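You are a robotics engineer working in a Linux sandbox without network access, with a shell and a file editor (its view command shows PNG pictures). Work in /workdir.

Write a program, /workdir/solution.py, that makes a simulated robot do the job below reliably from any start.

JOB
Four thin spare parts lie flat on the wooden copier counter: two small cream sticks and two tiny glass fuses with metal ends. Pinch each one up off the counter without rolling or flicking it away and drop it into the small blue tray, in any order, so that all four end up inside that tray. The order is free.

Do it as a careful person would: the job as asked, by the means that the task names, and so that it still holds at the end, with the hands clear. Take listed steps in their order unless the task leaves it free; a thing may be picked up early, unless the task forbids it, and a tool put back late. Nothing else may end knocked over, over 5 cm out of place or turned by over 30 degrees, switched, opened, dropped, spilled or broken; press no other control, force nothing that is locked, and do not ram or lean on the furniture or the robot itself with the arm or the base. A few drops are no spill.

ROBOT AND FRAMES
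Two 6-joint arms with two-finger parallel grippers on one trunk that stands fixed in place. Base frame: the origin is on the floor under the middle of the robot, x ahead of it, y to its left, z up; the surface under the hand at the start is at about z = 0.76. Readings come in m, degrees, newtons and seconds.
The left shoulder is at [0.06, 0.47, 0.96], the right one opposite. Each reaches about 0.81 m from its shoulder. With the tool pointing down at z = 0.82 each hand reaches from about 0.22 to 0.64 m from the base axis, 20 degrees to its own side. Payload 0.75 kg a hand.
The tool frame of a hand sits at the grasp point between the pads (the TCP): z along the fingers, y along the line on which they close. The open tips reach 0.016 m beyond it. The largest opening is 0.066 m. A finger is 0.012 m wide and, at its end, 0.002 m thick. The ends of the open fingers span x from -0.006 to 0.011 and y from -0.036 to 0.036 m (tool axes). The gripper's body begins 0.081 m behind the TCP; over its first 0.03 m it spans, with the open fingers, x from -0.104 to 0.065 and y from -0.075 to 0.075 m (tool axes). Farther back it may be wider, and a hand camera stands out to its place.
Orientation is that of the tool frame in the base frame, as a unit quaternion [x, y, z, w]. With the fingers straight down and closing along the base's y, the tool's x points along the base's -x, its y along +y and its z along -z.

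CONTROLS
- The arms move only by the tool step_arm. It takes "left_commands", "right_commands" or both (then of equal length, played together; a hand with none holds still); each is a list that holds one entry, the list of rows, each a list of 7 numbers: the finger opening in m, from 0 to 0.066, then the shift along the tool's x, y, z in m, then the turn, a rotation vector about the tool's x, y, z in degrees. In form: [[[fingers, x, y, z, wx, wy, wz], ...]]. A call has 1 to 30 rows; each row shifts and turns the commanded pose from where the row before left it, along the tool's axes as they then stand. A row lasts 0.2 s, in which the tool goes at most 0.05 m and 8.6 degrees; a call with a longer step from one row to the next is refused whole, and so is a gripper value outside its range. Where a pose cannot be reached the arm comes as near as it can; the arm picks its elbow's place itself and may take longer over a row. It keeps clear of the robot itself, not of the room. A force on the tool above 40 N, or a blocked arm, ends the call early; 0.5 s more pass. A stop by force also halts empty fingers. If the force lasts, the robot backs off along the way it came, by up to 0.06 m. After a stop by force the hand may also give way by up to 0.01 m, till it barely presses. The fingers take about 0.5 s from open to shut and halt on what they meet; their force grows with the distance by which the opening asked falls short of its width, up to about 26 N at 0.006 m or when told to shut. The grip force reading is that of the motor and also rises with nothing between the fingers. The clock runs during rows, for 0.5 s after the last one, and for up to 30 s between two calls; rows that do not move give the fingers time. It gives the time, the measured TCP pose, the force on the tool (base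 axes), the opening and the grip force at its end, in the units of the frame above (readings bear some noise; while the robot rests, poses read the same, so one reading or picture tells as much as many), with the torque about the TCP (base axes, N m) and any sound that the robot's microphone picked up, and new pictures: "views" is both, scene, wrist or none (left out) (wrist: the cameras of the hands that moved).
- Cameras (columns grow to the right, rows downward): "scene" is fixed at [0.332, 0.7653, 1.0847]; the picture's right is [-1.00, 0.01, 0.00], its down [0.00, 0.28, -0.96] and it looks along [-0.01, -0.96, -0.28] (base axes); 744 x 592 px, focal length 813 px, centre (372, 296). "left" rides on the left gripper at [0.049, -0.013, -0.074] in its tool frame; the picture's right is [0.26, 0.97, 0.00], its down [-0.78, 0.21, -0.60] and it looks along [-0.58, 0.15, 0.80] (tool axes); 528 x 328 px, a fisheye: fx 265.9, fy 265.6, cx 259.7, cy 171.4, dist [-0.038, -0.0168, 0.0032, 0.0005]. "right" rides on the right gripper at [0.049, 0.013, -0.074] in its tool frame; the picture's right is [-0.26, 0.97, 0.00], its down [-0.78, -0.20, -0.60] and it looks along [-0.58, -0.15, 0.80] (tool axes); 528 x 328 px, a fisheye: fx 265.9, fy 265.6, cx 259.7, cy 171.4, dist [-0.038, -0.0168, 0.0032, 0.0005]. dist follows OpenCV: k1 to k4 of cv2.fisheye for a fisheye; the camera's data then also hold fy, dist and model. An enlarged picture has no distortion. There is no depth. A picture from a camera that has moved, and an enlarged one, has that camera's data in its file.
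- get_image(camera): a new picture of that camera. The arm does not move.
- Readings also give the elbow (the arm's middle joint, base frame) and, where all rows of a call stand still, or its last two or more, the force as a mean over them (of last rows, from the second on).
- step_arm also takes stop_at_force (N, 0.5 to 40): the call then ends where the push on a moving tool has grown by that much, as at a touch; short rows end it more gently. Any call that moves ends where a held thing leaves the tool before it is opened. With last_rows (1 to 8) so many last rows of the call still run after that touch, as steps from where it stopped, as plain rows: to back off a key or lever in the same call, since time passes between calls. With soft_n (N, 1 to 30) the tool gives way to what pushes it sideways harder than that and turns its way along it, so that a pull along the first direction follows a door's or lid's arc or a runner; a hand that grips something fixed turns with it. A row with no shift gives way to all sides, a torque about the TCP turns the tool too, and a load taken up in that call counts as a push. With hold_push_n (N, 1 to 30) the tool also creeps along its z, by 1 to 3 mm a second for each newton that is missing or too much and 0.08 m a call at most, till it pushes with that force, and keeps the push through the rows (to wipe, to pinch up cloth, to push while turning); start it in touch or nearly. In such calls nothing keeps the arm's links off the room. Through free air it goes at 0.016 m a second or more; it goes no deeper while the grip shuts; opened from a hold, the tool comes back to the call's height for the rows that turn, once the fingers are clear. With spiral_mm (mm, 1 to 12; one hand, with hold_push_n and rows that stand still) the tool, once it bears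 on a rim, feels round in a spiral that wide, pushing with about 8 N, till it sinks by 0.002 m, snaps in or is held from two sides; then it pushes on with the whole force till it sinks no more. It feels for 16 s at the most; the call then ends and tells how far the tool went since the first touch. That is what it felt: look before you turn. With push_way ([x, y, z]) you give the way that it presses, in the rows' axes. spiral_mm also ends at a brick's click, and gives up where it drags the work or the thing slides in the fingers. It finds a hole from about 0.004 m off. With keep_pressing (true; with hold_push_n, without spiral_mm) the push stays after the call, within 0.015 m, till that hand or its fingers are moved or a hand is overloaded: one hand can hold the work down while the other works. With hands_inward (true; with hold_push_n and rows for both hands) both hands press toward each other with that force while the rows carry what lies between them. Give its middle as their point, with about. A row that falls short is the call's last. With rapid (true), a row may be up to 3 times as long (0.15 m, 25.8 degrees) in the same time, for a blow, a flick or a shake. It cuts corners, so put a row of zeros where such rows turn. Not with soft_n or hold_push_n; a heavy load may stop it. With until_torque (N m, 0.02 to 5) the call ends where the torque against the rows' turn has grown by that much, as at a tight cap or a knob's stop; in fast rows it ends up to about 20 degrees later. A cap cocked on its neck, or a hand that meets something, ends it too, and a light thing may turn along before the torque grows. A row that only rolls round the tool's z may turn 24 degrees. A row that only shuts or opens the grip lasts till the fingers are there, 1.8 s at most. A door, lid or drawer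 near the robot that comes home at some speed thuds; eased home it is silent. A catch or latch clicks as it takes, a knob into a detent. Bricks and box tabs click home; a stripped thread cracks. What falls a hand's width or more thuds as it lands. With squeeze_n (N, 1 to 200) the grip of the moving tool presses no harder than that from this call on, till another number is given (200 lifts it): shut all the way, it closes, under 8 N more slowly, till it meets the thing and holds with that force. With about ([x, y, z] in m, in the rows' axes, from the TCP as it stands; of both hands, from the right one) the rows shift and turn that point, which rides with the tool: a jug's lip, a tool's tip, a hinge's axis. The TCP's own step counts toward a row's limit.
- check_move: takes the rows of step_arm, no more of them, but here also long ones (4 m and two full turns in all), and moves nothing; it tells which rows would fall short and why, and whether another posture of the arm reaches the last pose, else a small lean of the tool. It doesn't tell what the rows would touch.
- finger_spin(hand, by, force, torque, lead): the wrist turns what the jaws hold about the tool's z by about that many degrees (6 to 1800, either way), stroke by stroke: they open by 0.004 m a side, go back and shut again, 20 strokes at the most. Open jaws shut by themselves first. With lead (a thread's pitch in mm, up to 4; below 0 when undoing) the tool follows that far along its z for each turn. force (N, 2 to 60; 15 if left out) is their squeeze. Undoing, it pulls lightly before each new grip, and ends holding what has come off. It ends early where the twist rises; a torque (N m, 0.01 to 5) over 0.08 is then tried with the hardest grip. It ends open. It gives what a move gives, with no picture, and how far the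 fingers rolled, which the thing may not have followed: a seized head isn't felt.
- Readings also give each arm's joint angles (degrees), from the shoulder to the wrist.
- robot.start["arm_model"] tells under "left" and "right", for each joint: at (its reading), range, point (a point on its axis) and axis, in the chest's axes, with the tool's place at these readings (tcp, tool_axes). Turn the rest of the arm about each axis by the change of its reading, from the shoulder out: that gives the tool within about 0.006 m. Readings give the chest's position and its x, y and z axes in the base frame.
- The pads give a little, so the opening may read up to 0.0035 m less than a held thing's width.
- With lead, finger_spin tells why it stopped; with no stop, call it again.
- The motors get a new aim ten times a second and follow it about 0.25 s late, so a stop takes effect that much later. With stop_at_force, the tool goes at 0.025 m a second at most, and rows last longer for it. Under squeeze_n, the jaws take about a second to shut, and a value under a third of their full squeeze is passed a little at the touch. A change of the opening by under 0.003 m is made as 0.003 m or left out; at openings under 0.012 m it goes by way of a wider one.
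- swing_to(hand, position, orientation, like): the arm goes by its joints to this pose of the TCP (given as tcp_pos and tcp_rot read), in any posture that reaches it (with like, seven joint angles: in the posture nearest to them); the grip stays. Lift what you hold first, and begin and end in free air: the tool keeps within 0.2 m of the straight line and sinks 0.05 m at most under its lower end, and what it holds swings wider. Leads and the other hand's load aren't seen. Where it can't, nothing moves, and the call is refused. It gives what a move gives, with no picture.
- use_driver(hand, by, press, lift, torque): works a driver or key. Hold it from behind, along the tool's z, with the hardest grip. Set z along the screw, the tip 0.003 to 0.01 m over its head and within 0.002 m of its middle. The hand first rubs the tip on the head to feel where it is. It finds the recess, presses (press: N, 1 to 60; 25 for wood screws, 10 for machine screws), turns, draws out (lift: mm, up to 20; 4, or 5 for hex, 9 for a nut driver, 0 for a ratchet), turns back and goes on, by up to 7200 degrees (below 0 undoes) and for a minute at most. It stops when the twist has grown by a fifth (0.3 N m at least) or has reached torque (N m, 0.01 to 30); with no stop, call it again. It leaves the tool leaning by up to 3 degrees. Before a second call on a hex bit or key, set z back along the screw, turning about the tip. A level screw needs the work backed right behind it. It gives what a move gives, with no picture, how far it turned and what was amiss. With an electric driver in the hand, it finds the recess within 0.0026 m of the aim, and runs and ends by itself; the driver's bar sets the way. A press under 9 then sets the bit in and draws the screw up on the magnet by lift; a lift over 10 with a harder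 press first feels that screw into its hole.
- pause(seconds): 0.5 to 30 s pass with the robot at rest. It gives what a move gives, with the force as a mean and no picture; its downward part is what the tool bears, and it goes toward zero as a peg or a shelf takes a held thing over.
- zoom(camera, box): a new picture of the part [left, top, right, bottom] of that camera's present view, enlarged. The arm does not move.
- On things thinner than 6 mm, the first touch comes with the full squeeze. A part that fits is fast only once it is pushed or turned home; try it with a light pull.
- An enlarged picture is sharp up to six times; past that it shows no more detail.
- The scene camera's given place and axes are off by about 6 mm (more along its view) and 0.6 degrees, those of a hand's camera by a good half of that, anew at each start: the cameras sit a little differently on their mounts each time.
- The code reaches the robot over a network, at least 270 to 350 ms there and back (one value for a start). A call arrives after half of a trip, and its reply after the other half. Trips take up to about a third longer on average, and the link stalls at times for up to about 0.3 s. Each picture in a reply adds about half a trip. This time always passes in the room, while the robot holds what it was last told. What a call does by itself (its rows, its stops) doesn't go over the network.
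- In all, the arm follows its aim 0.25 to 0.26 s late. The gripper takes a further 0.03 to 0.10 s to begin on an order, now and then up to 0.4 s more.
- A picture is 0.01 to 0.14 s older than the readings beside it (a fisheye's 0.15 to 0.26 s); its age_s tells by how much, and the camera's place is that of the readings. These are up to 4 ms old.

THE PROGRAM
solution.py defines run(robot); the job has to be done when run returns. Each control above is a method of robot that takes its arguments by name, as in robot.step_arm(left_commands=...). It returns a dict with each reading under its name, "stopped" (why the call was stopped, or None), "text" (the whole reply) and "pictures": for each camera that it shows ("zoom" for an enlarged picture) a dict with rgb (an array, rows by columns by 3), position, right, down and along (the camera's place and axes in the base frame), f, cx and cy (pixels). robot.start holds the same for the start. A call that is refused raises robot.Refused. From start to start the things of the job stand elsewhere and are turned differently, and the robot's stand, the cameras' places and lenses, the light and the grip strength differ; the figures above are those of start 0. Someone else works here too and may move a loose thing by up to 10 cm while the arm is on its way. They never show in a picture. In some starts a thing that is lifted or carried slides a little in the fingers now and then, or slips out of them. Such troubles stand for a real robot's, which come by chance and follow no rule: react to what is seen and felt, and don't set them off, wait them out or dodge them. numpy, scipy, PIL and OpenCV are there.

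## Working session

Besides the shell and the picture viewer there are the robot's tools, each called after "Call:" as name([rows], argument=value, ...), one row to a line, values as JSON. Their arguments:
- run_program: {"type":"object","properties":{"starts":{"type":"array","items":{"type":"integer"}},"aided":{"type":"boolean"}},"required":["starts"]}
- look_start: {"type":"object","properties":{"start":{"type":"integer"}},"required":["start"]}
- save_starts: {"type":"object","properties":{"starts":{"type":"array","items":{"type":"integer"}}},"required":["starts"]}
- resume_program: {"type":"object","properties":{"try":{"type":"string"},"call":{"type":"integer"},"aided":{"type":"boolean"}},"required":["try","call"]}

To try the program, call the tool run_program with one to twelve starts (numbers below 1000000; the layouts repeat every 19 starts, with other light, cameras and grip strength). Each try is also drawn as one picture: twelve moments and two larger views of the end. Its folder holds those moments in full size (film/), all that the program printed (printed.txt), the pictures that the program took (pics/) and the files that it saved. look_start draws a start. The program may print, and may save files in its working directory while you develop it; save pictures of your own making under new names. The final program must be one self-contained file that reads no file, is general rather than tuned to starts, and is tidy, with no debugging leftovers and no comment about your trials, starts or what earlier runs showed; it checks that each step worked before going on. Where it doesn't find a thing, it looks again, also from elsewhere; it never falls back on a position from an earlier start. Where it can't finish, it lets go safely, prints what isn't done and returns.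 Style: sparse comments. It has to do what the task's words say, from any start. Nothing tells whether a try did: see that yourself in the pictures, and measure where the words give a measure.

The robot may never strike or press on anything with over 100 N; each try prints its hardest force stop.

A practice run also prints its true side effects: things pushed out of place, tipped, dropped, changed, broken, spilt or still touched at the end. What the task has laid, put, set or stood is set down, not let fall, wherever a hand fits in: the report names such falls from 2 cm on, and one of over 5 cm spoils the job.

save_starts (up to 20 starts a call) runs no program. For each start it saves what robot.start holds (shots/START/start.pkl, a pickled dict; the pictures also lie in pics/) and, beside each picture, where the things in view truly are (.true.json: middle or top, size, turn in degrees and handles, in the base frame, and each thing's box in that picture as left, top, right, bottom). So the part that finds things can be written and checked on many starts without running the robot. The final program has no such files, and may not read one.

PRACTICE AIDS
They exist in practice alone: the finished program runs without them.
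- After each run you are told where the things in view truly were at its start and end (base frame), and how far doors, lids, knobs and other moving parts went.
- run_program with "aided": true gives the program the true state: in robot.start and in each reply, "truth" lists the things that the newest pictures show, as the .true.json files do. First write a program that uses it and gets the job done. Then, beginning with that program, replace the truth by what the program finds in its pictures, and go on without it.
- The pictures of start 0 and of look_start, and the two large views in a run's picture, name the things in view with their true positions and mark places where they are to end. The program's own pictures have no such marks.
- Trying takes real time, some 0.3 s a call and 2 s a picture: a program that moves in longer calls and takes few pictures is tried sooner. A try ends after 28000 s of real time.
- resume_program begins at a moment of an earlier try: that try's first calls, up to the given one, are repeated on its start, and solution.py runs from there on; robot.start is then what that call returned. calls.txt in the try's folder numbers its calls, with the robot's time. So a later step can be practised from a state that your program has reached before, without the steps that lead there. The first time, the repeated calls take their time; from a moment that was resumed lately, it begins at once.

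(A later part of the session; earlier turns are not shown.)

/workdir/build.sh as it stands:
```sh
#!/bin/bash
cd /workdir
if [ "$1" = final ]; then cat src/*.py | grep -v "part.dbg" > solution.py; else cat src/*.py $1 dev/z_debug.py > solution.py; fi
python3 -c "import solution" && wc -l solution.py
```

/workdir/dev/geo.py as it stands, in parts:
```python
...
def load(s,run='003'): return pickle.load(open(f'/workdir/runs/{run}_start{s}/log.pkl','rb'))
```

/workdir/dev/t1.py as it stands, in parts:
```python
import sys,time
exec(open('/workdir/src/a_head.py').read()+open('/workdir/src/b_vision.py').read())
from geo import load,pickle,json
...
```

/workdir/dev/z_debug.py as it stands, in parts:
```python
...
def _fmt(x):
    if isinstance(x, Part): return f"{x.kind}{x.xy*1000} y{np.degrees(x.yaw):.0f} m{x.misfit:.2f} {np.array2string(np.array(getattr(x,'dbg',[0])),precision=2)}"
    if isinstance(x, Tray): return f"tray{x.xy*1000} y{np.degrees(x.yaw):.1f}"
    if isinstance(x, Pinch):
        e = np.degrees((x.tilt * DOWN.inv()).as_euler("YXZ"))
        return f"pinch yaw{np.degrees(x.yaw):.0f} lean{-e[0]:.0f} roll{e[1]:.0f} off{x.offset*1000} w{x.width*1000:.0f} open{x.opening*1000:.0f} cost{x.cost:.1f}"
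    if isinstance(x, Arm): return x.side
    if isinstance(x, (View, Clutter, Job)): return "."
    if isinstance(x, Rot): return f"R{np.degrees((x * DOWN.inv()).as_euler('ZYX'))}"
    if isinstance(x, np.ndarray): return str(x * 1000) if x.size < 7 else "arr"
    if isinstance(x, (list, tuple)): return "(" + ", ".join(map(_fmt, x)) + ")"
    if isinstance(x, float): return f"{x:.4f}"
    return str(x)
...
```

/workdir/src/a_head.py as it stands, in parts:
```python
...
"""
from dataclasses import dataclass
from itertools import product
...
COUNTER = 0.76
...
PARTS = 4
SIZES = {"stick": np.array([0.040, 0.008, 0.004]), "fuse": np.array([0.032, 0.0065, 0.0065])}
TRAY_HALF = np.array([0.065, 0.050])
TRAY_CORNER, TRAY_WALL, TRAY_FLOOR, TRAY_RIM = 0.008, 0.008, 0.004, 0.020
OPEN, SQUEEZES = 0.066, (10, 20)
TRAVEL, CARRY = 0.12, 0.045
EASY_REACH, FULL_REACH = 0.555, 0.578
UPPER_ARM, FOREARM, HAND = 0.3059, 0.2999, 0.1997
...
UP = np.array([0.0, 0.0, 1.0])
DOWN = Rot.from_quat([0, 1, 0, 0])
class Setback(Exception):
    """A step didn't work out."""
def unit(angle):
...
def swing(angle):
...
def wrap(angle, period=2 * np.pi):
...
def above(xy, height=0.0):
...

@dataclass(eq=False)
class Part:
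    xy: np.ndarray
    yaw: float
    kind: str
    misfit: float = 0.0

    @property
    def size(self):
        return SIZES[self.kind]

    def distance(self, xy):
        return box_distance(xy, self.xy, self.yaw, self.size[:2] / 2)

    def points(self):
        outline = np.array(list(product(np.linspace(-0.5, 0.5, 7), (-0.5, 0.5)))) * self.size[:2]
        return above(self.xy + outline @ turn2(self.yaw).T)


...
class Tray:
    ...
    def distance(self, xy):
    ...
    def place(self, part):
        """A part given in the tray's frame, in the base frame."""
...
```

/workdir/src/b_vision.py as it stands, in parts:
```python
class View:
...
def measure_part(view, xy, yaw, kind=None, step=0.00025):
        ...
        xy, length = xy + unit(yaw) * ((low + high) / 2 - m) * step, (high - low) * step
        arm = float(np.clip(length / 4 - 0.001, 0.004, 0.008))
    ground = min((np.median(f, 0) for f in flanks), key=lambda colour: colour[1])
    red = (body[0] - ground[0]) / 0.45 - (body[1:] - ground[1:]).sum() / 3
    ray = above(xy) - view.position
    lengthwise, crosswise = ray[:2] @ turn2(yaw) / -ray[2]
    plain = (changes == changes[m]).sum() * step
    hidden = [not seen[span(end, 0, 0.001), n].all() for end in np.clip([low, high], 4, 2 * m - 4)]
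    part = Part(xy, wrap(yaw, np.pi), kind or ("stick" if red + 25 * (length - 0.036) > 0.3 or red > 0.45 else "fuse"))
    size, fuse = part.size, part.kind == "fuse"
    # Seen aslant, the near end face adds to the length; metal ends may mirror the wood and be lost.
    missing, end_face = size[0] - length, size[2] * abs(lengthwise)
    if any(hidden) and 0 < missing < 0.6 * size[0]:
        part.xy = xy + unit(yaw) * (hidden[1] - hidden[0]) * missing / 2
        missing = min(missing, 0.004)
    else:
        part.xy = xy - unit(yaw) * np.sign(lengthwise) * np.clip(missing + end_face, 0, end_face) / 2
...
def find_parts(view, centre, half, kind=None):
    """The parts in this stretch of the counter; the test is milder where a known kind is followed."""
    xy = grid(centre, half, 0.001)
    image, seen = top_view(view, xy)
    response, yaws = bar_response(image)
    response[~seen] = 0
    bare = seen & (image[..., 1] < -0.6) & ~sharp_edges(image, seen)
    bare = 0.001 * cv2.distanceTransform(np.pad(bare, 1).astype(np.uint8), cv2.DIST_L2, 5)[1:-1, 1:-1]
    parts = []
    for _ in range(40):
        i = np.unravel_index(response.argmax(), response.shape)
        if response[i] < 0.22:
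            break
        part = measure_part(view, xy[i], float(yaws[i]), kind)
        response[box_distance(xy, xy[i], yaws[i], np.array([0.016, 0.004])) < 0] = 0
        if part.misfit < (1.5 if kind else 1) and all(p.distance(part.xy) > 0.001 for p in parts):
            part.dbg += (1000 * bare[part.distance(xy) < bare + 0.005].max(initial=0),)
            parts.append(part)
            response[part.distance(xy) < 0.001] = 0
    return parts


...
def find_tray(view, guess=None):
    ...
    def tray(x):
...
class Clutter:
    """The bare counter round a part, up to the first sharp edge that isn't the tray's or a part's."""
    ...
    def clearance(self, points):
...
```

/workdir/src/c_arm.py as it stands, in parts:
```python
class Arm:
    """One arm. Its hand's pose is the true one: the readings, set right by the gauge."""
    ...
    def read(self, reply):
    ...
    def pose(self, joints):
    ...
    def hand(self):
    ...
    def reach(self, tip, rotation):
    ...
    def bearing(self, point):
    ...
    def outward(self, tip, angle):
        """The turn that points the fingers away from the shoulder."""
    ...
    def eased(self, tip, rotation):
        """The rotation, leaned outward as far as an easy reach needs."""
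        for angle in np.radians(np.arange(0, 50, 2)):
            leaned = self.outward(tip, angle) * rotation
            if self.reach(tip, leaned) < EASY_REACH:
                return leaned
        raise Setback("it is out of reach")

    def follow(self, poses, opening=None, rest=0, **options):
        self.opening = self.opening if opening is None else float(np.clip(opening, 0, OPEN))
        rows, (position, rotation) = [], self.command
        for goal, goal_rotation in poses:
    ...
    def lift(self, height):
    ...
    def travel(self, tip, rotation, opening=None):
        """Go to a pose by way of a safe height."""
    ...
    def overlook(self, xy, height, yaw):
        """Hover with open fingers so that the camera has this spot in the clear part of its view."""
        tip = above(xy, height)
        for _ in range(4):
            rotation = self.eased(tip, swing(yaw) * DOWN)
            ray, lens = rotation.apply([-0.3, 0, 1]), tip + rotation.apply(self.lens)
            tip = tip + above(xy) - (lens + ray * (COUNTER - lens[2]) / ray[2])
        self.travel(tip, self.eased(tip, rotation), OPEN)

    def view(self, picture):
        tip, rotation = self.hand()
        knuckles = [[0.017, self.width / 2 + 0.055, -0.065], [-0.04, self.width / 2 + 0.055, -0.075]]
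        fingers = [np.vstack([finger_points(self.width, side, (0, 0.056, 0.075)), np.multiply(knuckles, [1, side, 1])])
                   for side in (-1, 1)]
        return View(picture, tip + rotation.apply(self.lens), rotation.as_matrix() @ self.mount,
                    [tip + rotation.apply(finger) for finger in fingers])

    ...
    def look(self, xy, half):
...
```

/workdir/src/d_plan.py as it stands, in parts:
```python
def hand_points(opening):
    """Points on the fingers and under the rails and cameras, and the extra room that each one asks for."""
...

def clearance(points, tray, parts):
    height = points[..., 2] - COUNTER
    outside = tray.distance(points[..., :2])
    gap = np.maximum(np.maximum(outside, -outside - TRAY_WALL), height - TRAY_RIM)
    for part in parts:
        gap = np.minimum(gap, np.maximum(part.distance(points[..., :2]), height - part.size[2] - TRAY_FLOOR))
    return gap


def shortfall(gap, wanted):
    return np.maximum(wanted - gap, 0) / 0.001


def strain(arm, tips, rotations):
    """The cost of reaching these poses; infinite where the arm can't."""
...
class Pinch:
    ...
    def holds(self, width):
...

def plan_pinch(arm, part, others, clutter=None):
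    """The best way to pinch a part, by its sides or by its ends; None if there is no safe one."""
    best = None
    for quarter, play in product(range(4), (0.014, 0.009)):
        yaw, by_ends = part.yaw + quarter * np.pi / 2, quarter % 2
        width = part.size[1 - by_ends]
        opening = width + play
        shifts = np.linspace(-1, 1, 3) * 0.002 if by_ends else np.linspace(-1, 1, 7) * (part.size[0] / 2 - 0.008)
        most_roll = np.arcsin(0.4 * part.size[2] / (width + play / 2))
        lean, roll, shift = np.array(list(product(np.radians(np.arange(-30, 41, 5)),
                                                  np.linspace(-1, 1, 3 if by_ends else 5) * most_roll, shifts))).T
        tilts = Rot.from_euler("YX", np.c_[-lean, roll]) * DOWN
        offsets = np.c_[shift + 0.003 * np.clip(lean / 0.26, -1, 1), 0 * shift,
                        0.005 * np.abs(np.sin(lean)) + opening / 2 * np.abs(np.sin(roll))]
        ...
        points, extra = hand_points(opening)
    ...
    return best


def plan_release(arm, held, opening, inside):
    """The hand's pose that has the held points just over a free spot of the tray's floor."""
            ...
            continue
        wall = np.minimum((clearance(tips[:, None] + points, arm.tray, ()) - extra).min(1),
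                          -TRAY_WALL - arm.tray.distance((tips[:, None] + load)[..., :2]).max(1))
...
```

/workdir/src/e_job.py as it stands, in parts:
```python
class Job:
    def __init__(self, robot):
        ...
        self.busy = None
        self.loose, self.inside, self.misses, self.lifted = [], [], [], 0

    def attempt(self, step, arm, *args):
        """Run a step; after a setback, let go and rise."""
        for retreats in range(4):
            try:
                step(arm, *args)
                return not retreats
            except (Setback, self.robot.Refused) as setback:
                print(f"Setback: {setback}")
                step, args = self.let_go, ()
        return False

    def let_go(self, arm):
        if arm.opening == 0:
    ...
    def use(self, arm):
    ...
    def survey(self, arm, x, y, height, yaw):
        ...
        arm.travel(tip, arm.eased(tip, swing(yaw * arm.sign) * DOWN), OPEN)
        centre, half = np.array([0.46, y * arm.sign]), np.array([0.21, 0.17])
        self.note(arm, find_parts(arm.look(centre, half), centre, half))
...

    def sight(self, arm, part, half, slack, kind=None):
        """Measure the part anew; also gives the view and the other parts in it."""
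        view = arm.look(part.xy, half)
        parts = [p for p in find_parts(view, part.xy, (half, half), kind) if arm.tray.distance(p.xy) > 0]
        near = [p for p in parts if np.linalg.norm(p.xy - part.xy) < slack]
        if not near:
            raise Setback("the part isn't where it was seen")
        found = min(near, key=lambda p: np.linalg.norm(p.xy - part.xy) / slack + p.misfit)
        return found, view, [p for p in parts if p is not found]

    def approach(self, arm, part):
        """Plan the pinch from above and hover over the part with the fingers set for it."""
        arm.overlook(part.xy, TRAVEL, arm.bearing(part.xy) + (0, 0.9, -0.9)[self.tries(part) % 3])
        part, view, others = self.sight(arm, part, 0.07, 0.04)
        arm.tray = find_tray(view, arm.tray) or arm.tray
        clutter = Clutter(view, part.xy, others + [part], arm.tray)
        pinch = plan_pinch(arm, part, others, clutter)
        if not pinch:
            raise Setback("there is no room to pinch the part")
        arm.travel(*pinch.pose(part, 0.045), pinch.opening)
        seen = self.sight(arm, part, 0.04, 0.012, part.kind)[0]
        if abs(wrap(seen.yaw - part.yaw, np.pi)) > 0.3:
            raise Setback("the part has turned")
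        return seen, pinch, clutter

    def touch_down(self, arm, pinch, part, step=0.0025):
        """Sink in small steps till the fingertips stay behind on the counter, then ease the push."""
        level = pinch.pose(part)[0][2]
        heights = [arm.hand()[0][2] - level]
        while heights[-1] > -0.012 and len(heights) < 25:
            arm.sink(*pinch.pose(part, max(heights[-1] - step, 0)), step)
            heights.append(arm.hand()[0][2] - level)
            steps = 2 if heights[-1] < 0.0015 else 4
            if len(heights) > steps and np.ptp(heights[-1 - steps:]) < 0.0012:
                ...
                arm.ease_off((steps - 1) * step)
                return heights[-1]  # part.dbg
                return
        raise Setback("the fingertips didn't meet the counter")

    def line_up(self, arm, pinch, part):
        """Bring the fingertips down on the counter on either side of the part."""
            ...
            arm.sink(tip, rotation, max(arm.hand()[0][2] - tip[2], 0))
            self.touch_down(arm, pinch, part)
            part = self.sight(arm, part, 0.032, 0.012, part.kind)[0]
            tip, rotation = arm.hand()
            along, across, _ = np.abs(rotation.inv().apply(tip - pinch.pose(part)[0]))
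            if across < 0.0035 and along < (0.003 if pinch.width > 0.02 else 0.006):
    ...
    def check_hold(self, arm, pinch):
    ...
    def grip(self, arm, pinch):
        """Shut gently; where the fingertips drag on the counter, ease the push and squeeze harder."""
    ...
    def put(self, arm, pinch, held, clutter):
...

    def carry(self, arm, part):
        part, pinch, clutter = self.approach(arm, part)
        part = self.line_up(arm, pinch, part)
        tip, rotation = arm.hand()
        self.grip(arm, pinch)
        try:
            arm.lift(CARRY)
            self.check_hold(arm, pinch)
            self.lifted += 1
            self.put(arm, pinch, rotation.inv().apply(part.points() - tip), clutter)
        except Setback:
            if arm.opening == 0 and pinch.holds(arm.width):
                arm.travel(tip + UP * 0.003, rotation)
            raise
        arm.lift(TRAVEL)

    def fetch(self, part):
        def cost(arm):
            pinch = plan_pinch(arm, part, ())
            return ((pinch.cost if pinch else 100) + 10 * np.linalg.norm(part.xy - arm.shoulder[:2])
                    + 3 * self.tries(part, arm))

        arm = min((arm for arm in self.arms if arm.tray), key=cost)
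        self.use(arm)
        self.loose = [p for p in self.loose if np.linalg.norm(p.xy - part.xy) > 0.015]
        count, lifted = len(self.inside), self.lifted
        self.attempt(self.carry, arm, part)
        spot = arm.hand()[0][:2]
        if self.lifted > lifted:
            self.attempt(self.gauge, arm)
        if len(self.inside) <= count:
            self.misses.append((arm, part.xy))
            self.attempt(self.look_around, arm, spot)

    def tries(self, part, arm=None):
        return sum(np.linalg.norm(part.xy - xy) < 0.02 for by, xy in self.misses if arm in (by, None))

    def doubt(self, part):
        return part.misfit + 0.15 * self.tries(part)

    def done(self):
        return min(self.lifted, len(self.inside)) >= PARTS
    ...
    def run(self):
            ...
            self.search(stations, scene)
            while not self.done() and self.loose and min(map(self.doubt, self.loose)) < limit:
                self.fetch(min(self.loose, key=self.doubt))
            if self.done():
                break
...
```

```bash
cd /workdir; cp -r src dev/src_009; python3 - <<'E'
def sub(path, *pairs):
    s=open(path).read()
    for a,b in pairs:
        if isinstance(a,tuple):
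            i=s.index(a[0]); j=s.index(a[1],i); s=s[:i]+b+s[j:]
        else:
            assert a in s,a
            s=s.replace(a,b)
    open(path,'w').write(s)
sub('src/b_vision.py',
 ('''    part = Part(xy, wrap(yaw, np.pi), kind or ("stick" if red + 25 * (length - 0.036) > 0.3 or red > 0.45 else "fuse"))''',
  '''    part = Part(xy, wrap(yaw, np.pi), kind or ("stick" if red + 20 * (plain - 0.03) > 0.32 else "fuse"))'''),
 ('''        if part.misfit < (1.5 if kind else 1) and all(p.distance(part.xy) > 0.001 for p in parts):
            part.dbg += (1000 * bare[part.distance(xy) < bare + 0.005].max(initial=0),)
''','''        if not kind:
            part.misfit = max(part.misfit, 0.01 / bare[part.distance(xy) < bare + 0.005].max(initial=0.001))
        part.dbg += (1000 * bare[part.distance(xy) < bare + 0.005].max(initial=0),)
        if part.misfit < (1.5 if kind else 1) and all(p.distance(part.xy) > 0.001 for p in parts):
'''),
 ('"""The parts in this stretch of the counter; the test is milder where a known kind is followed."""',
  '"""The bars that lie beside bare counter; the test is milder where a known kind is followed."""'))
sub('src/a_head.py',('EASY_REACH, FULL_REACH = 0.555, 0.578','EASY_REACH, FULL_REACH = 0.555, 0.584'))
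sub('src/c_arm.py',
 (('''        tip = above(xy, height)
        for _ in range(4):''','''    def view(self'''),
  '''        for angle in np.radians(np.arange(0, 50, 2)):
            rotation = self.outward(above(xy), angle) * swing(yaw) * DOWN
            ray, lens = rotation.apply([-0.3, 0, 1]), rotation.apply(self.lens)
            tip = above(xy - lens[:2] + ray[:2] * (height + lens[2]) / ray[2], height)
            if self.reach(tip, rotation) < EASY_REACH:
                return self.travel(tip, rotation, OPEN)
        raise Setback("it can't be looked at from above")

'''))
sub('src/d_plan.py',
 ('''    yaw: float
    tilt: Rot''','''    yaw: float
    skew: float
    tilt: Rot'''),
 (('def plan_pinch','def plan_release'),'''def plan_pinch(arm, part, others, clutter=None, failed=()):
    """The best way to pinch a part, by its sides or by its ends, shunning the yaws that failed; None if none is safe."""
    best = None
    for skew, quarter, play in product((0, 0.2, -0.2, 0.4, -0.4), range(4), (0.014, 0.009)):
        yaw, by_ends = part.yaw + quarter * np.pi / 2, quarter % 2
        least = 3 * by_ends + 2 * (play < 0.01) + 10 * abs(skew) + 4 * sum(abs(wrap(yaw - f)) < 0.5 for f in failed)
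        if (by_ends and skew) or (best and best.cost <= least):
            continue
        width = part.size[1 - by_ends]
        opening = width + play + 0.014 * abs(skew)
        shifts = np.linspace(-1, 1, 5) * 0.003 if by_ends else np.linspace(-1, 1, 7) * (part.size[0] / 2 - 0.008)
        most_roll = np.arcsin(0.8 * part.size[2] / (width + opening))
        lean, roll, shift = np.array(list(product(np.radians(np.arange(-30, 46, 5)),
                                                  np.linspace(-1, 1, 3 if by_ends else 5) * most_roll, shifts))).T
        tilts = swing(skew) * Rot.from_euler("YX", np.c_[-lean, roll]) * DOWN
        offsets = np.c_[np.outer(shift, [1, 0]) + np.outer(0.003 * np.clip(lean / 0.26, -1, 1), unit(skew)),
                        0.005 * np.abs(np.sin(lean)) + opening / 2 * np.abs(np.sin(roll))]
        tips, rotations = above(part.xy) + swing(yaw).apply(offsets), swing(yaw) * tilts
        cost = least + strain(arm, tips, rotations) + 2 * (roll / most_roll) ** 2
        cost += (1 + 3 * by_ends) * (shift / shifts[-1]) ** 2
        points, extra = hand_points(opening)
        points = tips[:, None] + points @ rotations.as_matrix().transpose(0, 2, 1)
        gap = (clearance(points, arm.tray, others) - extra).min(1)
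        cost += np.where(gap > -0.001, 0.5 * shortfall(gap, 0.005) ** 2, np.inf)
        if clutter:
            cost += np.minimum(0.15 * shortfall((clutter.clearance(points) - extra).min(1), 0.005) ** 2, 40)
        i = cost.argmin()
        if cost[i] < (best.cost if best else np.inf):
            best = Pinch(yaw, skew, tilts[int(i)], offsets[i], width, opening, cost[i])
    return best


'''))
sub('src/a_head.py',('''@dataclass(eq=False)
class Tray:''','''@dataclass
class Try:
    arm: object
    xy: np.ndarray
    yaw: float = np.nan


@dataclass(eq=False)
class Tray:'''))
sub('src/e_job.py',
 (('    def attempt','    def let_go'),'''    def attempt(self, step, arm, *args):
        """Run a step; after a setback, let go and rise."""
        for _ in range(4):
            try:
                return step(arm, *args)
            except (Setback, self.robot.Refused) as setback:
                print(f"Setback: {setback}")
                step, args = self.let_go, ()

'''),
 ("self.loose, self.inside, self.misses, self.lifted","self.loose, self.inside, self.history, self.lifted"),
 ("centre, half = np.array([0.46, y * arm.sign]), np.array([0.21, 0.17])","centre, half = np.array([min(x + 0.13, 0.58), y * arm.sign]), np.array([0.22, 0.17])"),
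 (('    def sight','    def touch_down'),'''    def sight(self, arm, part, half, slack, kind=None):
        """Measure the part anew, within a slack across the line of sight; also gives the view and the other parts."""
        view = arm.look(part.xy, half)
        parts = [p for p in find_parts(view, part.xy, (half, half), kind) if arm.tray.distance(p.xy) > 0]
        ray = above(part.xy) - view.position

        def stray(p):
            return np.linalg.norm(np.cross(above(p.xy) - view.position, ray)) / np.linalg.norm(ray) / slack

        found = min((p for p in parts if stray(p) < 1), key=lambda p: stray(p) + p.misfit, default=None)
        if not found:
            raise Setback("the part isn't where it was seen")
        return found, view, [p for p in parts if p is not found]

    def approach(self, arm, part):
        """Plan the pinch from above and hover over the part with the fingers set for it."""
        earlier = self.tries(part, arm)
        self.history.append(Try(arm, part.xy))
        arm.overlook(part.xy, TRAVEL, arm.bearing(part.xy) + (0, 0.9, -0.9)[len(earlier) % 3])
        part, view, others = self.sight(arm, part, 0.07, 0.04)
        arm.tray = find_tray(view, arm.tray) or arm.tray
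        clutter = Clutter(view, part.xy, others + [part], arm.tray)
        pinch = plan_pinch(arm, part, others, clutter, [t.yaw for t in earlier])
        if not pinch:
            raise Setback("there is no room to pinch the part")
        self.history[-1].yaw = pinch.yaw
        arm.travel(*pinch.pose(part, 0.045), pinch.opening)
        seen = self.sight(arm, part, 0.04, 0.014, part.kind)[0]
        if abs(wrap(seen.yaw - part.yaw, np.pi)) > 0.3:
            raise Setback("the part has turned")
        return seen, pinch, clutter

'''),
 ("then ease the push.\"\"\"\n        level","then ease the push.\"\"\"\n        level"),
 ("heights[-1] > -0.012 and len(heights) < 25","heights[-1] > -0.014 and len(heights) < 25"),
 ("                return heights[-1]  # part.dbg\n                return\n","                return heights[-1]\n"),
 (('            self.touch_down(arm, pinch, part)','            along, across'),'''            height = self.touch_down(arm, pinch, part)
            with suppress(Setback):  # glare or the hand's own shadow may hide the part here
                part = self.sight(arm, part, 0.032, 0.008, part.kind)[0]
            tip, rotation = arm.hand()
            lens = tip + rotation.apply(arm.lens)
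            part.xy = part.xy + (lens[:2] - part.xy) * height / (lens[2] - COUNTER)
            arm.rise -= height
            tip = tip - UP * height
'''),
 (('    def carry','    def done'),'''    def carry(self, arm, part):
        part, pinch, clutter = self.approach(arm, part)
        rise = arm.rise
        try:
            part = self.line_up(arm, pinch, part)
            held = (arm.hand()[1].inv() * swing(pinch.skew)).apply(part.points() - arm.hand()[0])
            self.grip(arm, pinch)
            arm.lift(CARRY)
            taken = arm.hand()
        finally:
            arm.rise = rise
        self.lifted += 1
        self.check_hold(arm, pinch)
        try:
            self.put(arm, pinch, held, clutter)
        except Setback:
            if arm.opening == 0 and pinch.holds(arm.width):
                arm.travel(*pinch.pose(part, 0.004))
            raise
        arm.lift(TRAVEL)

    def fetch(self, part):
        def cost(arm):
            pinch = plan_pinch(arm, part, ())
            return ((pinch.cost if pinch else 100) + 10 * np.linalg.norm(part.xy - arm.shoulder[:2])
                    + 3 * len(self.tries(part, arm)))

        arm = min((arm for arm in self.arms if arm.tray), key=cost)
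        self.use(arm)
        self.loose = [p for p in self.loose if np.linalg.norm(p.xy - part.xy) > 0.015]
        count, lifted = len(self.inside), self.lifted
        self.attempt(self.carry, arm, part)
        spot = part.xy
        if self.lifted > lifted:
            spot = arm.hand()[0][:2]
            self.attempt(self.gauge, arm)
        if len(self.inside) <= count and (self.lifted > lifted or part.misfit < 0.75):
            self.attempt(self.look_around, arm, spot)

    def tries(self, part, arm=None):
        return [t for t in self.history if arm in (t.arm, None) and np.linalg.norm(part.xy - t.xy) < 0.02]

    def doubt(self, part):
        return part.misfit + 0.12 * len(self.tries(part))

'''),
 ("            taken = arm.hand()\n",""),
 ('''            while not self.done() and self.loose and min(map(self.doubt, self.loose)) < limit:
                self.fetch(min(self.loose, key=self.doubt))
''','''            for _ in range(2 * PARTS - len(self.inside)):
                if not self.done() and self.loose and min(map(self.doubt, self.loose)) < limit:
                    self.fetch(min(self.loose, key=self.doubt))
'''))
sub('src/a_head.py',('from dataclasses','from contextlib import suppress\nfrom dataclasses'))
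sub('dev/z_debug.py',('e = np.degrees((x.tilt * DOWN.inv()).as_euler("YXZ"))','e = np.degrees((swing(-x.skew) * x.tilt * DOWN.inv()).as_euler("YXZ"))'),('roll{e[1]:.0f} off','roll{e[1]:.0f} skew{x.skew} off'))
E
./build.sh; cd dev; cat > t13.py <<'E'
from lib import *
class R: start=pickle.load(open('/workdir/shots/0/start.pkl','rb'))
arm=Arm(R,'right'); arm.tray=Tray(np.array([0.4,0.15]),0.3)
def f(p):
    if not p: return '--'
    e=np.degrees((swing(-p.skew)*p.tilt*DOWN.inv()).as_euler("YXZ")); return f"{'E' if p.width>0.02 else 'A'}l{-e[0]:.0f}r{e[1]:.0f}s{p.skew}:{p.cost:.0f}"
t0=time.time()
for kind in('stick','fuse'):
  for r in(0.64,0.68,0.70,0.72,0.735):
    print(kind,r,[f(plan_pinch(arm,Part(arm.shoulder[:2]+r*unit(0.5),0.5+np.radians(a),kind),())) for a in range(0,91,15)])
print(time.time()-t0)
arm.tray=Tray(np.array([0.45,-0.05]),0.3)
for kind in('stick','fuse'):
  for gap in(0,0.003,0.006,0.01):
    print(kind,gap,[f(plan_pinch(arm,arm.tray.place(Part(unit(a)*(TRAY_HALF[k%2]+gap+SIZES[kind][1]/2),a+np.pi/2,kind)),())) for k,a in enumerate(np.arange(4)*np.pi/2)])
E
python3 t13.py
```

```text
1108 solution.py
stick 0.64 ['Al25r0s0:2', 'Al25r0s0:2', 'Al30r0s0:2', 'Al35r-3s0:4', 'El30r0s0:5', 'El25r0s0:5', 'El25r0s0:5']
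stick 0.68 ['Al35r0s0:3', 'Al40r0s0:3', 'Al45r0s0:5', 'Al45r-3s-0.2:7', 'El45r0s0:8', 'El40r0s0:6', 'El40r0s0:6']
stick 0.7 ['Al45r0s0:4', 'Al45r0s0:5', 'Al45r-3s0:7', 'Al45r-3s-0.2:9', 'El45r0s0:10', 'El45r0s0:8', 'El45r0s0:7']
stick 0.72 ['Al45r0s0:6', 'Al45r0s0:7', 'Al45r-3s0:9', 'Al45r-3s-0.4:12', '--', 'El45r0s0:10', 'El45r0s0:9']
stick 0.735 ['Al45r0s0:7', 'Al45r-3s0:8', 'Al45r0s-0.4:12', '--', '--', '--', '--']
fuse 0.64 ['Al25r0s0:2', 'Al25r0s0:2', 'Al30r0s0:2', 'Al30r-6s0:3', 'Al25r-11s0:5', 'El25r0s0:5', 'El25r0s0:5']
fuse 0.68 ['Al40r0s0:3', 'Al40r0s0:3', 'Al40r-6s0:4', 'Al40r-11s0:7', 'El45r0s0:8', 'El40r0s0:6', 'El40r0s0:6']
fuse 0.7 ['Al45r0s0:4', 'Al45r0s0:5', 'Al45r-6s0:6', 'Al45r-11s0:9', 'El45r0s0:10', 'El45r0s0:8', 'El45r0s0:7']
fuse 0.72 ['Al45r0s0:6', 'Al45r-6s0:7', 'Al45r-6s0:8', 'Al45r-10s-0.2:11', 'Al45r-11s-0.4:16', 'El45r0s0:10', 'El45r0s0:9']
fuse 0.735 ['Al45r0s0:8', 'Al45r-6s0:8', 'Al45r-10s-0.2:12', 'Al45r-11s-0.4:16', '--', '--', '--']
28.224348068237305
stick 0 ['--', 'Al15r3s-0.2:17', 'Al15r3s-0.2:17', 'Al15r-3s0.2:17']
stick 0.003 ['--', 'El10r-2s0:29', 'El30r0s0:12', 'El-15r0s0:13']
stick 0.006 ['El20r0s0:23', 'El15r0s0:17', 'El30r0s0:7', 'El-10r0s0:6']
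stick 0.01 ['El20r2s0:18', 'El15r0s0:10', 'El-5r0s0:4', 'El-5r0s0:4']
fuse 0 ['Al20r-10s0.2:22', 'Al15r5s-0.2:17', 'Al15r5s-0.2:17', 'Al15r-5s0.2:17']
fuse 0.003 ['--', '--', 'El30r0s0:14', 'El30r0s0:15']
fuse 0.006 ['El20r0s0:27', 'El15r0s0:19', 'El30r0s0:8', 'El-15r0s0:8']
fuse 0.01 ['El20r0s0:18', 'El15r0s0:11', 'El-5r0s0:5', 'El-5r0s0:4']
```

```bash
cd /workdir; cat > dev/sub.py <<'E'
def sub(path, *pairs):
    path='/workdir/'+path
    s=open(path).read()
    for a,b in pairs:
        if isinstance(a,tuple):
            i=s.index(a[0]); j=s.index(a[1],i); s=s[:i]+b+s[j:]
        else:
            assert a in s,a
            s=s.replace(a,b)
    open(path,'w').write(s)
E
cd dev; python3 - <<'E'
from sub import sub
sub('src/d_plan.py',
 (('def clearance','def shortfall'),'''def clearance(points, tray, parts=(), hollow=False):
    height = points[..., 2] - COUNTER
    beside = tray.distance(points[..., :2])
    gap = np.maximum(np.maximum(beside, -beside - TRAY_WALL) if hollow else beside, height - TRAY_RIM)
    for part in parts:
        gap = np.minimum(gap, np.maximum(part.distance(points[..., :2]), height - part.size[2] - 0.004))
    return gap


'''),
 ("arm.tray, ()) - extra).min(1),","arm.tray, hollow=True) - extra).min(1),"),
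 ("gap > -0.001, 0.5","gap > -0.004, 0.5"))
E
python3 t13.py | tail -8; cd ..; ./build.sh
```

```text
stick 0 ['El20r0s0:48', 'El15r0s0:40', 'El45r0s0:22', 'El45r0s0:23']
stick 0.003 ['El20r2s0:41', 'El10r-2s0:29', 'El30r0s0:12', 'El-15r0s0:13']
stick 0.006 ['El20r0s0:23', 'El15r0s0:17', 'El30r0s0:7', 'El-10r0s0:6']
stick 0.01 ['El20r2s0:18', 'El15r0s0:10', 'El-5r0s0:4', 'El-5r0s0:4']
fuse 0 ['--', 'El10r-4s0:42', 'El45r0s0:26', 'El45r0s0:27']
fuse 0.003 ['El20r0s0:44', 'El10r-4s0:32', 'El30r0s0:14', 'El30r0s0:15']
fuse 0.006 ['El20r0s0:27', 'El15r0s0:19', 'El30r0s0:8', 'El-15r0s0:8']
fuse 0.01 ['El20r0s0:18', 'El15r0s0:11', 'El-5r0s0:5', 'El-5r0s0:4']
1108 solution.py
```

Call:
run_program(starts=[33,34,23,26,28,30,35,37])

```text
start 33: the program ran to its end; ended at 315 s after 168 calls; force stops 0; side effects: none; picture: runs/010_start33/film.png
truly, at the start (base frame, m): bridge saddle middle [0.379, 0.081, 0.762], turned -16.0 degrees; label dish top [0.499, -0.005, 0.764], turned -7.0 degrees; bridge saddle middle [0.481, -0.123, 0.762], turned -51.0 degrees; glass fuse middle [0.395, 0.168, 0.763], turned -81.0 degrees; glass fuse middle [0.572, -0.125, 0.763], turned -156.0 degrees; label dish middle [0.499, -0.005, 0.77], turned -7.0 degrees; rubber stamp middle [0.53, -0.32, 0.799], turned -90.0 degrees; card in a pouch middle [0.45, 0.35, 0.761], turned -87.0 degrees; index card middle [0.43, -0.43, 0.761], turned -90.0 degrees
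truly, at the end (base frame, m): bridge saddle middle [0.487, -0.017, 0.766], turned -13.0 degrees; label dish top [0.499, -0.005, 0.764], turned -7.0 degrees; bridge saddle middle [0.51, -0.012, 0.766], turned -1.0 degrees; glass fuse middle [0.475, 0.014, 0.767], turned 172.0 degrees; glass fuse middle [0.519, 0.022, 0.767], turned -86.0 degrees; card in a pouch middle [0.45, 0.35, 0.761], turned -87.0 degrees; index card middle [0.43, -0.43, 0.761], turned -90.0 degrees; rubber stamp middle [0.53, -0.32, 0.799], turned -90.0 degrees; card in a pouch middle [0.45, 0.52, 0.761], turned -90.0 degrees; pouch press power switch middle [0.575, 0.5, 0.787], turned to -0.0 degrees (shut 0.0, open 46.0); copier copy button middle [0.427, 0.73, 1.004], slid to -0.0 (shut 0.0, open 0.003); pouch press lid middle [0.706, 0.44, 0.855], turned to -0.0 degrees (shut 0.0, open 85.0); label dish middle [0.499, -0.005, 0.77], turned -7.0 degrees; pouch press middle [0.709, 0.44, 0.81], turned -90.0 degrees
truly, parts that move: pouch press power switch turns from 0 (shut) to 46 (open) degrees: -0 at the start, -0 to -0 on the way, -0 at the end; copier copy button slides from 0 (shut) to 3 (open) mm: -0 at the start, -0 to -0 on the way, -0 at the end; pouch press lid turns from 0 (shut) to 85 (open) degrees: -0 at the start, -0 to -0 on the way, -0 at the end; comb punch lever turns from 0 (shut) to 60 (open) degrees: -0 at the start, -0 to -0 on the way, -0 at the end
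Setback: the part isn't where it was seen
Setback: the part isn't where it was seen
All parts are in the tray.

start 34: the program ran to its end; ended at 286 s after 163 calls; force stops 0; side effects: none; picture: runs/010_start34/film.png
truly, at the start (base frame, m): bridge saddle middle [0.485, 0.165, 0.762], turned -164.0 degrees; label dish top [0.464, -0.107, 0.764], turned 89.0 degrees; bridge saddle middle [0.34, -0.107, 0.762], turned 135.0 degrees; glass fuse middle [0.416, 0.168, 0.763], turned 143.0 degrees; glass fuse middle [0.356, -0.21, 0.763], turned 162.0 degrees; card in a pouch middle [0.4, 0.3, 0.761], turned -87.0 degrees; label dish middle [0.464, -0.107, 0.77], turned 89.0 degrees; comb punch lever middle [0.729, 0.02, 1.026], turned to -0.0 degrees (shut 0.0, open 60.0); rubber stamp middle [0.48, -0.37, 0.799], turned -90.0 degrees; comb punch middle [0.68, 0.02, 0.81], turned -90.0 degrees
truly, at the end (base frame, m): bridge saddle middle [0.463, -0.083, 0.766], turned -178.0 degrees; label dish top [0.464, -0.107, 0.764], turned 89.0 degrees; bridge saddle middle [0.451, -0.131, 0.766], turned 135.0 degrees; glass fuse middle [0.484, -0.087, 0.767], turned -176.0 degrees; glass fuse middle [0.477, -0.131, 0.767], turned 176.0 degrees; card in a pouch middle [0.4, 0.3, 0.761], turned -87.0 degrees; rubber stamp middle [0.48, -0.37, 0.799], turned -90.0 degrees; card in a pouch middle [0.4, 0.47, 0.761], turned -90.0 degrees; index card middle [0.38, -0.48, 0.761], turned -90.0 degrees; pouch press power switch middle [0.525, 0.45, 0.787], turned to -0.0 degrees (shut 0.0, open 46.0); label dish middle [0.464, -0.107, 0.77], turned 89.0 degrees; pouch press lid middle [0.656, 0.39, 0.855], turned to -0.0 degrees (shut 0.0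, open 85.0); pouch press middle [0.659, 0.39, 0.81], turned -90.0 degrees; pupil tray middle [0.7, -0.41, 0.78], turned -90.0 degrees
truly, parts that move: comb punch lever turns from 0 (shut) to 60 (open) degrees: -0 at the start, -0 to -0 on the way, -0 at the end; pouch press power switch turns from 0 (shut) to 46 (open) degrees: -0 at the start, -0 to -0 on the way, -0 at the end; copier copy button slides from 0 (shut) to 3 (open) mm: -0 at the start, -0 to -0 on the way, -0 at the end; pouch press lid turns from 0 (shut) to 85 (open) degrees: -0 at the start, -0 to -0 on the way, -0 at the end
Setback: the part isn't where it was seen
All parts are in the tray.

start 23: the program ran to its end; ended at 391 s after 200 calls; force stops 0; side effects: none; picture: runs/010_start23/film.png
truly, at the start (base frame, m): bridge saddle middle [0.308, -0.017, 0.762], turned 55.0 degrees; label dish top [0.459, -0.009, 0.764], turned 113.0 degrees; bridge saddle middle [0.323, -0.121, 0.762], turned -59.0 degrees; glass fuse middle [0.445, 0.179, 0.763], turned -17.0 degrees; glass fuse middle [0.394, -0.383, 0.763], turned 150.0 degrees; rubber stamp middle [0.48, -0.37, 0.799], turned -90.0 degrees; label dish middle [0.459, -0.009, 0.77], turned 113.0 degrees; index card middle [0.38, -0.48, 0.761], turned -90.0 degrees; card in a pouch middle [0.4, 0.3, 0.761], turned -87.0 degrees; comb punch lever middle [0.729, 0.02, 1.026], turned to -0.0 degrees (shut 0.0, open 60.0)
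truly, at the end (base frame, m): bridge saddle middle [0.457, -0.02, 0.768], turned 38.0 degrees; label dish top [0.459, -0.009, 0.764], turned 113.0 degrees; bridge saddle middle [0.458, -0.043, 0.766], turned -76.0 degrees; glass fuse middle [0.448, 0.013, 0.767], turned -22.0 degrees; glass fuse middle [0.47, -0.011, 0.767], turned -150.0 degrees; card in a pouch middle [0.4, 0.3, 0.761], turned -87.0 degrees; rubber stamp middle [0.48, -0.37, 0.799], turned -90.0 degrees; index card middle [0.38, -0.48, 0.761], turned -90.0 degrees; card in a pouch middle [0.4, 0.47, 0.761], turned -90.0 degrees; pouch press power switch middle [0.525, 0.45, 0.787], turned to -0.0 degrees (shut 0.0, open 46.0); copier copy button middle [0.377, 0.68, 1.004], slid to -0.0 (shut 0.0, open 0.003); pouch press lid middle [0.656, 0.39, 0.855], turned to -0.0 degrees (shut 0.0, open 85.0); pouch press middle [0.659, 0.39, 0.81], turned -90.0 degrees; label dish middle [0.459, -0.009, 0.77], turned 113.0 degrees; pupil tray middle [0.7, -0.41, 0.78], turned -90.0 degrees
truly, parts that move: comb punch lever turns from 0 (shut) to 60 (open) degrees: -0 at the start, -0 to -0 on the way, -0 at the end; pouch press power switch turns from 0 (shut) to 46 (open) degrees: -0 at the start, -0 to -0 on the way, -0 at the end; copier copy button slides from 0 (shut) to 3 (open) mm: -0 at the start, -0 to -0 on the way, -0 at the end; pouch press lid turns from 0 (shut) to 85 (open) degrees: -0 at the start, -0 to -0 on the way, -0 at the end
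Setback: the tray can't be made out
Setback: the part isn't where it was seen
Setback: the tray can't be made out
Setback: the tray can't be made out
Setback: the tray can't be made out
All parts are in the tray.

start 26: the program ran to its end; ended at 239 s after 133 calls; force stops 0; side effects: none; picture: runs/010_start26/film.png
truly, at the start (base frame, m): bridge saddle middle [0.328, 0.149, 0.762], turned 108.0 degrees; label dish top [0.379, 0.021, 0.764], turned -103.0 degrees; bridge saddle middle [0.483, -0.175, 0.762], turned 35.0 degrees; glass fuse middle [0.475, 0.221, 0.763], turned -101.0 degrees; glass fuse middle [0.419, -0.267, 0.763], turned -15.0 degrees; label dish middle [0.379, 0.021, 0.77], turned -103.0 degrees; card in a pouch middle [0.4, 0.35, 0.761], turned -87.0 degrees; comb punch lever middle [0.729, 0.07, 1.026], turned to -0.0 degrees (shut 0.0, open 60.0); comb punch middle [0.68, 0.07, 0.81], turned -90.0 degrees; pouch press lid middle [0.656, 0.44, 0.855], turned to -0.0 degrees (shut 0.0, open 85.0); rubber stamp middle [0.48, -0.32, 0.799], turned -90.0 degrees; card in a pouch middle [0.4, 0.52, 0.761], turned -90.0 degrees; pouch press middle [0.659, 0.44, 0.81], turned -90.0 degrees
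truly, at the end (base frame, m): bridge saddle middle [0.383, 0.029, 0.766], turned 80.0 degrees; label dish top [0.379, 0.021, 0.764], turned -103.0 degrees; bridge saddle middle [0.386, -0.006, 0.766], turned -43.0 degrees; glass fuse middle [0.363, 0.012, 0.767], turned -100.0 degrees; glass fuse middle [0.4, 0.056, 0.767], turned -94.0 degrees; card in a pouch middle [0.4, 0.35, 0.761], turned -87.0 degrees; rubber stamp middle [0.48, -0.32, 0.799], turned -90.0 degrees; index card middle [0.38, -0.43, 0.761], turned -90.0 degrees; card in a pouch middle [0.4, 0.52, 0.761], turned -90.0 degrees; pouch press lid middle [0.656, 0.44, 0.855], turned to -0.0 degrees (shut 0.0, open 85.0); label dish middle [0.379, 0.021, 0.77], turned -103.0 degrees; pouch press middle [0.659, 0.44, 0.81], turned -90.0 degrees; pupil tray middle [0.7, -0.36, 0.78], turned -90.0 degrees
truly, parts that move: comb punch lever turns from 0 (shut) to 60 (open) degrees: -0 at the start, -0 to -0 on the way, -0 at the end; pouch press lid turns from 0 (shut) to 85 (open) degrees: -0 at the start, -0 to -0 on the way, -0 at the end
All parts are in the tray.

start 28: the program ran to its end; ended at 269 s after 154 calls; force stops 0; side effects: none; picture: runs/010_start28/film.png
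truly, at the start (base frame, m): bridge saddle middle [0.479, 0.119, 0.762], turned -167.0 degrees; label dish top [0.523, -0.022, 0.764], turned -130.0 degrees; bridge saddle middle [0.491, -0.146, 0.762], turned -77.0 degrees; glass fuse middle [0.574, 0.198, 0.763], turned 20.0 degrees; glass fuse middle [0.523, -0.267, 0.763], turned -162.0 degrees; label dish middle [0.523, -0.022, 0.77], turned -130.0 degrees; card in a pouch middle [0.5, 0.35, 0.761], turned -87.0 degrees; rubber stamp middle [0.58, -0.32, 0.799], turned -90.0 degrees; index card middle [0.48, -0.43, 0.761], turned -90.0 degrees
truly, at the end (base frame, m): bridge saddle middle [0.516, -0.015, 0.766], turned -137.0 degrees; label dish top [0.523, -0.022, 0.764], turned -130.0 degrees; bridge saddle middle [0.518, -0.048, 0.766], turned -60.0 degrees; glass fuse middle [0.531, 0.009, 0.767], turned 49.0 degrees; glass fuse middle [0.498, -0.032, 0.767], turned 121.0 degrees; index card middle [0.48, -0.43, 0.761], turned -90.0 degrees; card in a pouch middle [0.5, 0.35, 0.761], turned -87.0 degrees; rubber stamp middle [0.58, -0.32, 0.799], turned -90.0 degrees; card in a pouch middle [0.5, 0.52, 0.761], turned -90.0 degrees; copier copy button middle [0.477, 0.73, 1.004], slid to -0.0 (shut 0.0, open 0.003); label dish middle [0.523, -0.022, 0.77], turned -130.0 degrees
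truly, parts that move: copier copy button slides from 0 (shut) to 3 (open) mm: -0 at the start, -0 to -0 on the way, -0 at the end; comb punch lever turns from 0 (shut) to 60 (open) degrees: -0 at the start, -0 to -0 on the way, -0 at the end; pouch press power switch turns from 0 (shut) to 46 (open) degrees: -0 at the start, -0 to -0 on the way, -0 at the end; pouch press lid turns from 0 (shut) to 85 (open) degrees: -0 at the start, -0 to -0 on the way, -0 at the end
All parts are in the tray.

start 30: the program ran to its end; ended at 263 s after 142 calls; force stops 0; side effects: none; picture: runs/010_start30/film.png
truly, at the start (base frame, m): bridge saddle middle [0.339, -0.016, 0.762], turned -163.0 degrees; label dish top [0.459, -0.068, 0.764], turned -79.0 degrees; bridge saddle middle [0.314, -0.287, 0.762], turned 36.0 degrees; glass fuse middle [0.351, 0.04, 0.763], turned 148.0 degrees; glass fuse middle [0.309, -0.188, 0.763], turned -162.0 degrees; label dish middle [0.459, -0.068, 0.77], turned -79.0 degrees; rubber stamp middle [0.48, -0.37, 0.799], turned -90.0 degrees; card in a pouch middle [0.4, 0.3, 0.761], turned -87.0 degrees; comb punch lever middle [0.729, 0.02, 1.026], turned to -0.0 degrees (shut 0.0, open 60.0); index card middle [0.38, -0.48, 0.761], turned -90.0 degrees; comb punch middle [0.68, 0.02, 0.81], turned -90.0 degrees
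truly, at the end (base frame, m): bridge saddle middle [0.453, -0.094, 0.766], turned 137.0 degrees; label dish top [0.459, -0.068, 0.764], turned -79.0 degrees; bridge saddle middle [0.445, -0.059, 0.766], turned 44.0 degrees; glass fuse middle [0.448, -0.03, 0.767], turned -169.0 degrees; glass fuse middle [0.466, -0.045, 0.767], turned 153.0 degrees; card in a pouch middle [0.4, 0.3, 0.761], turned -87.0 degrees; rubber stamp middle [0.48, -0.37, 0.799], turned -90.0 degrees; card in a pouch middle [0.4, 0.47, 0.761], turned -90.0 degrees; index card middle [0.38, -0.48, 0.761], turned -90.0 degrees; pouch press power switch middle [0.525, 0.45, 0.787], turned to -0.0 degrees (shut 0.0, open 46.0); pouch press lid middle [0.656, 0.39, 0.855], turned to -0.0 degrees (shut 0.0, open 85.0); label dish middle [0.459, -0.068, 0.77], turned -79.0 degrees; pouch press middle [0.659, 0.39, 0.81], turned -90.0 degrees; pupil tray middle [0.7, -0.41, 0.78], turned -90.0 degrees
truly, parts that move: comb punch lever turns from 0 (shut) to 60 (open) degrees: -0 at the start, -0 to -0 on the way, -0 at the end; pouch press power switch turns from 0 (shut) to 46 (open) degrees: -0 at the start, -0 to -0 on the way, -0 at the end; pouch press lid turns from 0 (shut) to 85 (open) degrees: -0 at the start, -0 to -0 on the way, -0 at the end
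All parts are in the tray.

start 35: the program ran to its end; ended at 270 s after 148 calls; force stops 0; side effects: none; picture: runs/010_start35/film.png
truly, at the start (base frame, m): bridge saddle middle [0.325, 0.153, 0.762], turned -7.0 degrees; label dish top [0.344, 0.009, 0.764], turned -164.0 degrees; bridge saddle middle [0.477, -0.142, 0.762], turned 83.0 degrees; glass fuse middle [0.471, 0.256, 0.763], turned 164.0 degrees; glass fuse middle [0.544, -0.14, 0.763], turned -109.0 degrees; label dish middle [0.344, 0.009, 0.77], turned -164.0 degrees; rubber stamp middle [0.48, -0.27, 0.799], turned -90.0 degrees; card in a pouch middle [0.4, 0.4, 0.761], turned -87.0 degrees; comb punch lever middle [0.729, 0.12, 1.026], turned to -0.0 degrees (shut 0.0, open 60.0); index card middle [0.38, -0.38, 0.761], turned -90.0 degrees; comb punch middle [0.68, 0.12, 0.81], turned -90.0 degrees; pouch press lid middle [0.656, 0.49, 0.855], turned to -0.0 degrees (shut 0.0, open 85.0)
truly, at the end (base frame, m): bridge saddle middle [0.331, 0.004, 0.766], turned -16.0 degrees; label dish top [0.344, 0.009, 0.764], turned -164.0 degrees; bridge saddle middle [0.355, 0.01, 0.766], turned 143.0 degrees; glass fuse middle [0.372, 0.004, 0.767], turned 148.0 degrees; glass fuse middle [0.32, 0.012, 0.767], turned -35.0 degrees; index card middle [0.38, -0.38, 0.761], turned -90.0 degrees; rubber stamp middle [0.48, -0.27, 0.799], turned -90.0 degrees; card in a pouch middle [0.4, 0.4, 0.761], turned -87.0 degrees; card in a pouch middle [0.4, 0.57, 0.761], turned -90.0 degrees; pouch press power switch middle [0.525, 0.55, 0.787], turned to -0.0 degrees (shut 0.0, open 46.0); pouch press lid middle [0.656, 0.49, 0.855], turned to -0.0 degrees (shut 0.0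, open 85.0); label dish middle [0.344, 0.009, 0.77], turned -164.0 degrees; pouch press middle [0.659, 0.49, 0.81], turned -90.0 degrees; pupil tray middle [0.7, -0.31, 0.78], turned -90.0 degrees
truly, parts that move: comb punch lever turns from 0 (shut) to 60 (open) degrees: -0 at the start, -0 to -0 on the way, -0 at the end; pouch press lid turns from 0 (shut) to 85 (open) degrees: -0 at the start, -0 to -0 on the way, -0 at the end; pouch press power switch turns from 0 (shut) to 46 (open) degrees: -0 at the start, -0 to -0 on the way, -0 at the end
Setback: the part isn't where it was seen
All parts are in the tray.

start 37: the program ran to its end; ended at 248 s after 138 calls; force stops 0; side effects: none; picture: runs/010_start37/film.png
truly, at the start (base frame, m): bridge saddle middle [0.472, 0.128, 0.762], turned -158.0 degrees; label dish top [0.415, 0.017, 0.764], turned -20.0 degrees; bridge saddle middle [0.503, -0.234, 0.762], turned 92.0 degrees; glass fuse middle [0.352, 0.195, 0.763], turned 119.0 degrees; glass fuse middle [0.346, -0.144, 0.763], turned 17.0 degrees; label dish middle [0.415, 0.017, 0.77], turned -20.0 degrees; rubber stamp middle [0.48, -0.32, 0.799], turned -90.0 degrees; card in a pouch middle [0.4, 0.35, 0.761], turned -87.0 degrees; comb punch lever middle [0.729, 0.07, 1.026], turned to -0.0 degrees (shut 0.0, open 60.0); index card middle [0.38, -0.43, 0.761], turned -90.0 degrees
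truly, at the end (base frame, m): bridge saddle middle [0.399, 0.034, 0.766], turned -172.0 degrees; label dish top [0.415, 0.017, 0.764], turned -20.0 degrees; bridge saddle middle [0.442, 0.011, 0.766], turned 74.0 degrees; glass fuse middle [0.432, -0.001, 0.767], turned 76.0 degrees; glass fuse middle [0.438, 0.037, 0.767], turned -105.0 degrees; card in a pouch middle [0.4, 0.35, 0.761], turned -87.0 degrees; rubber stamp middle [0.48, -0.32, 0.799], turned -90.0 degrees; index card middle [0.38, -0.43, 0.761], turned -90.0 degrees; card in a pouch middle [0.4, 0.52, 0.761], turned -90.0 degrees; pouch press lid middle [0.656, 0.44, 0.855], turned to -0.0 degrees (shut 0.0, open 85.0); pouch press middle [0.659, 0.44, 0.81], turned -90.0 degrees; label dish middle [0.415, 0.017, 0.77], turned -20.0 degrees; pupil tray middle [0.7, -0.36, 0.78], turned -90.0 degrees
truly, parts that move: comb punch lever turns from 0 (shut) to 60 (open) degrees: -0 at the start, -0 to -0 on the way, -0 at the end; pouch press power switch turns from 0 (shut) to 46 (open) degrees: -0 at the start, -0 to -0 on the way, -0 at the end; pouch press lid turns from 0 (shut) to 85 (open) degrees: -0 at the start, -0 to -0 on the way, -0 at the end; copier copy button slides from 0 (shut) to 3 (open) mm: -0 at the start, -0 to -0 on the way, -0 at the end
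All parts are in the tray.
```

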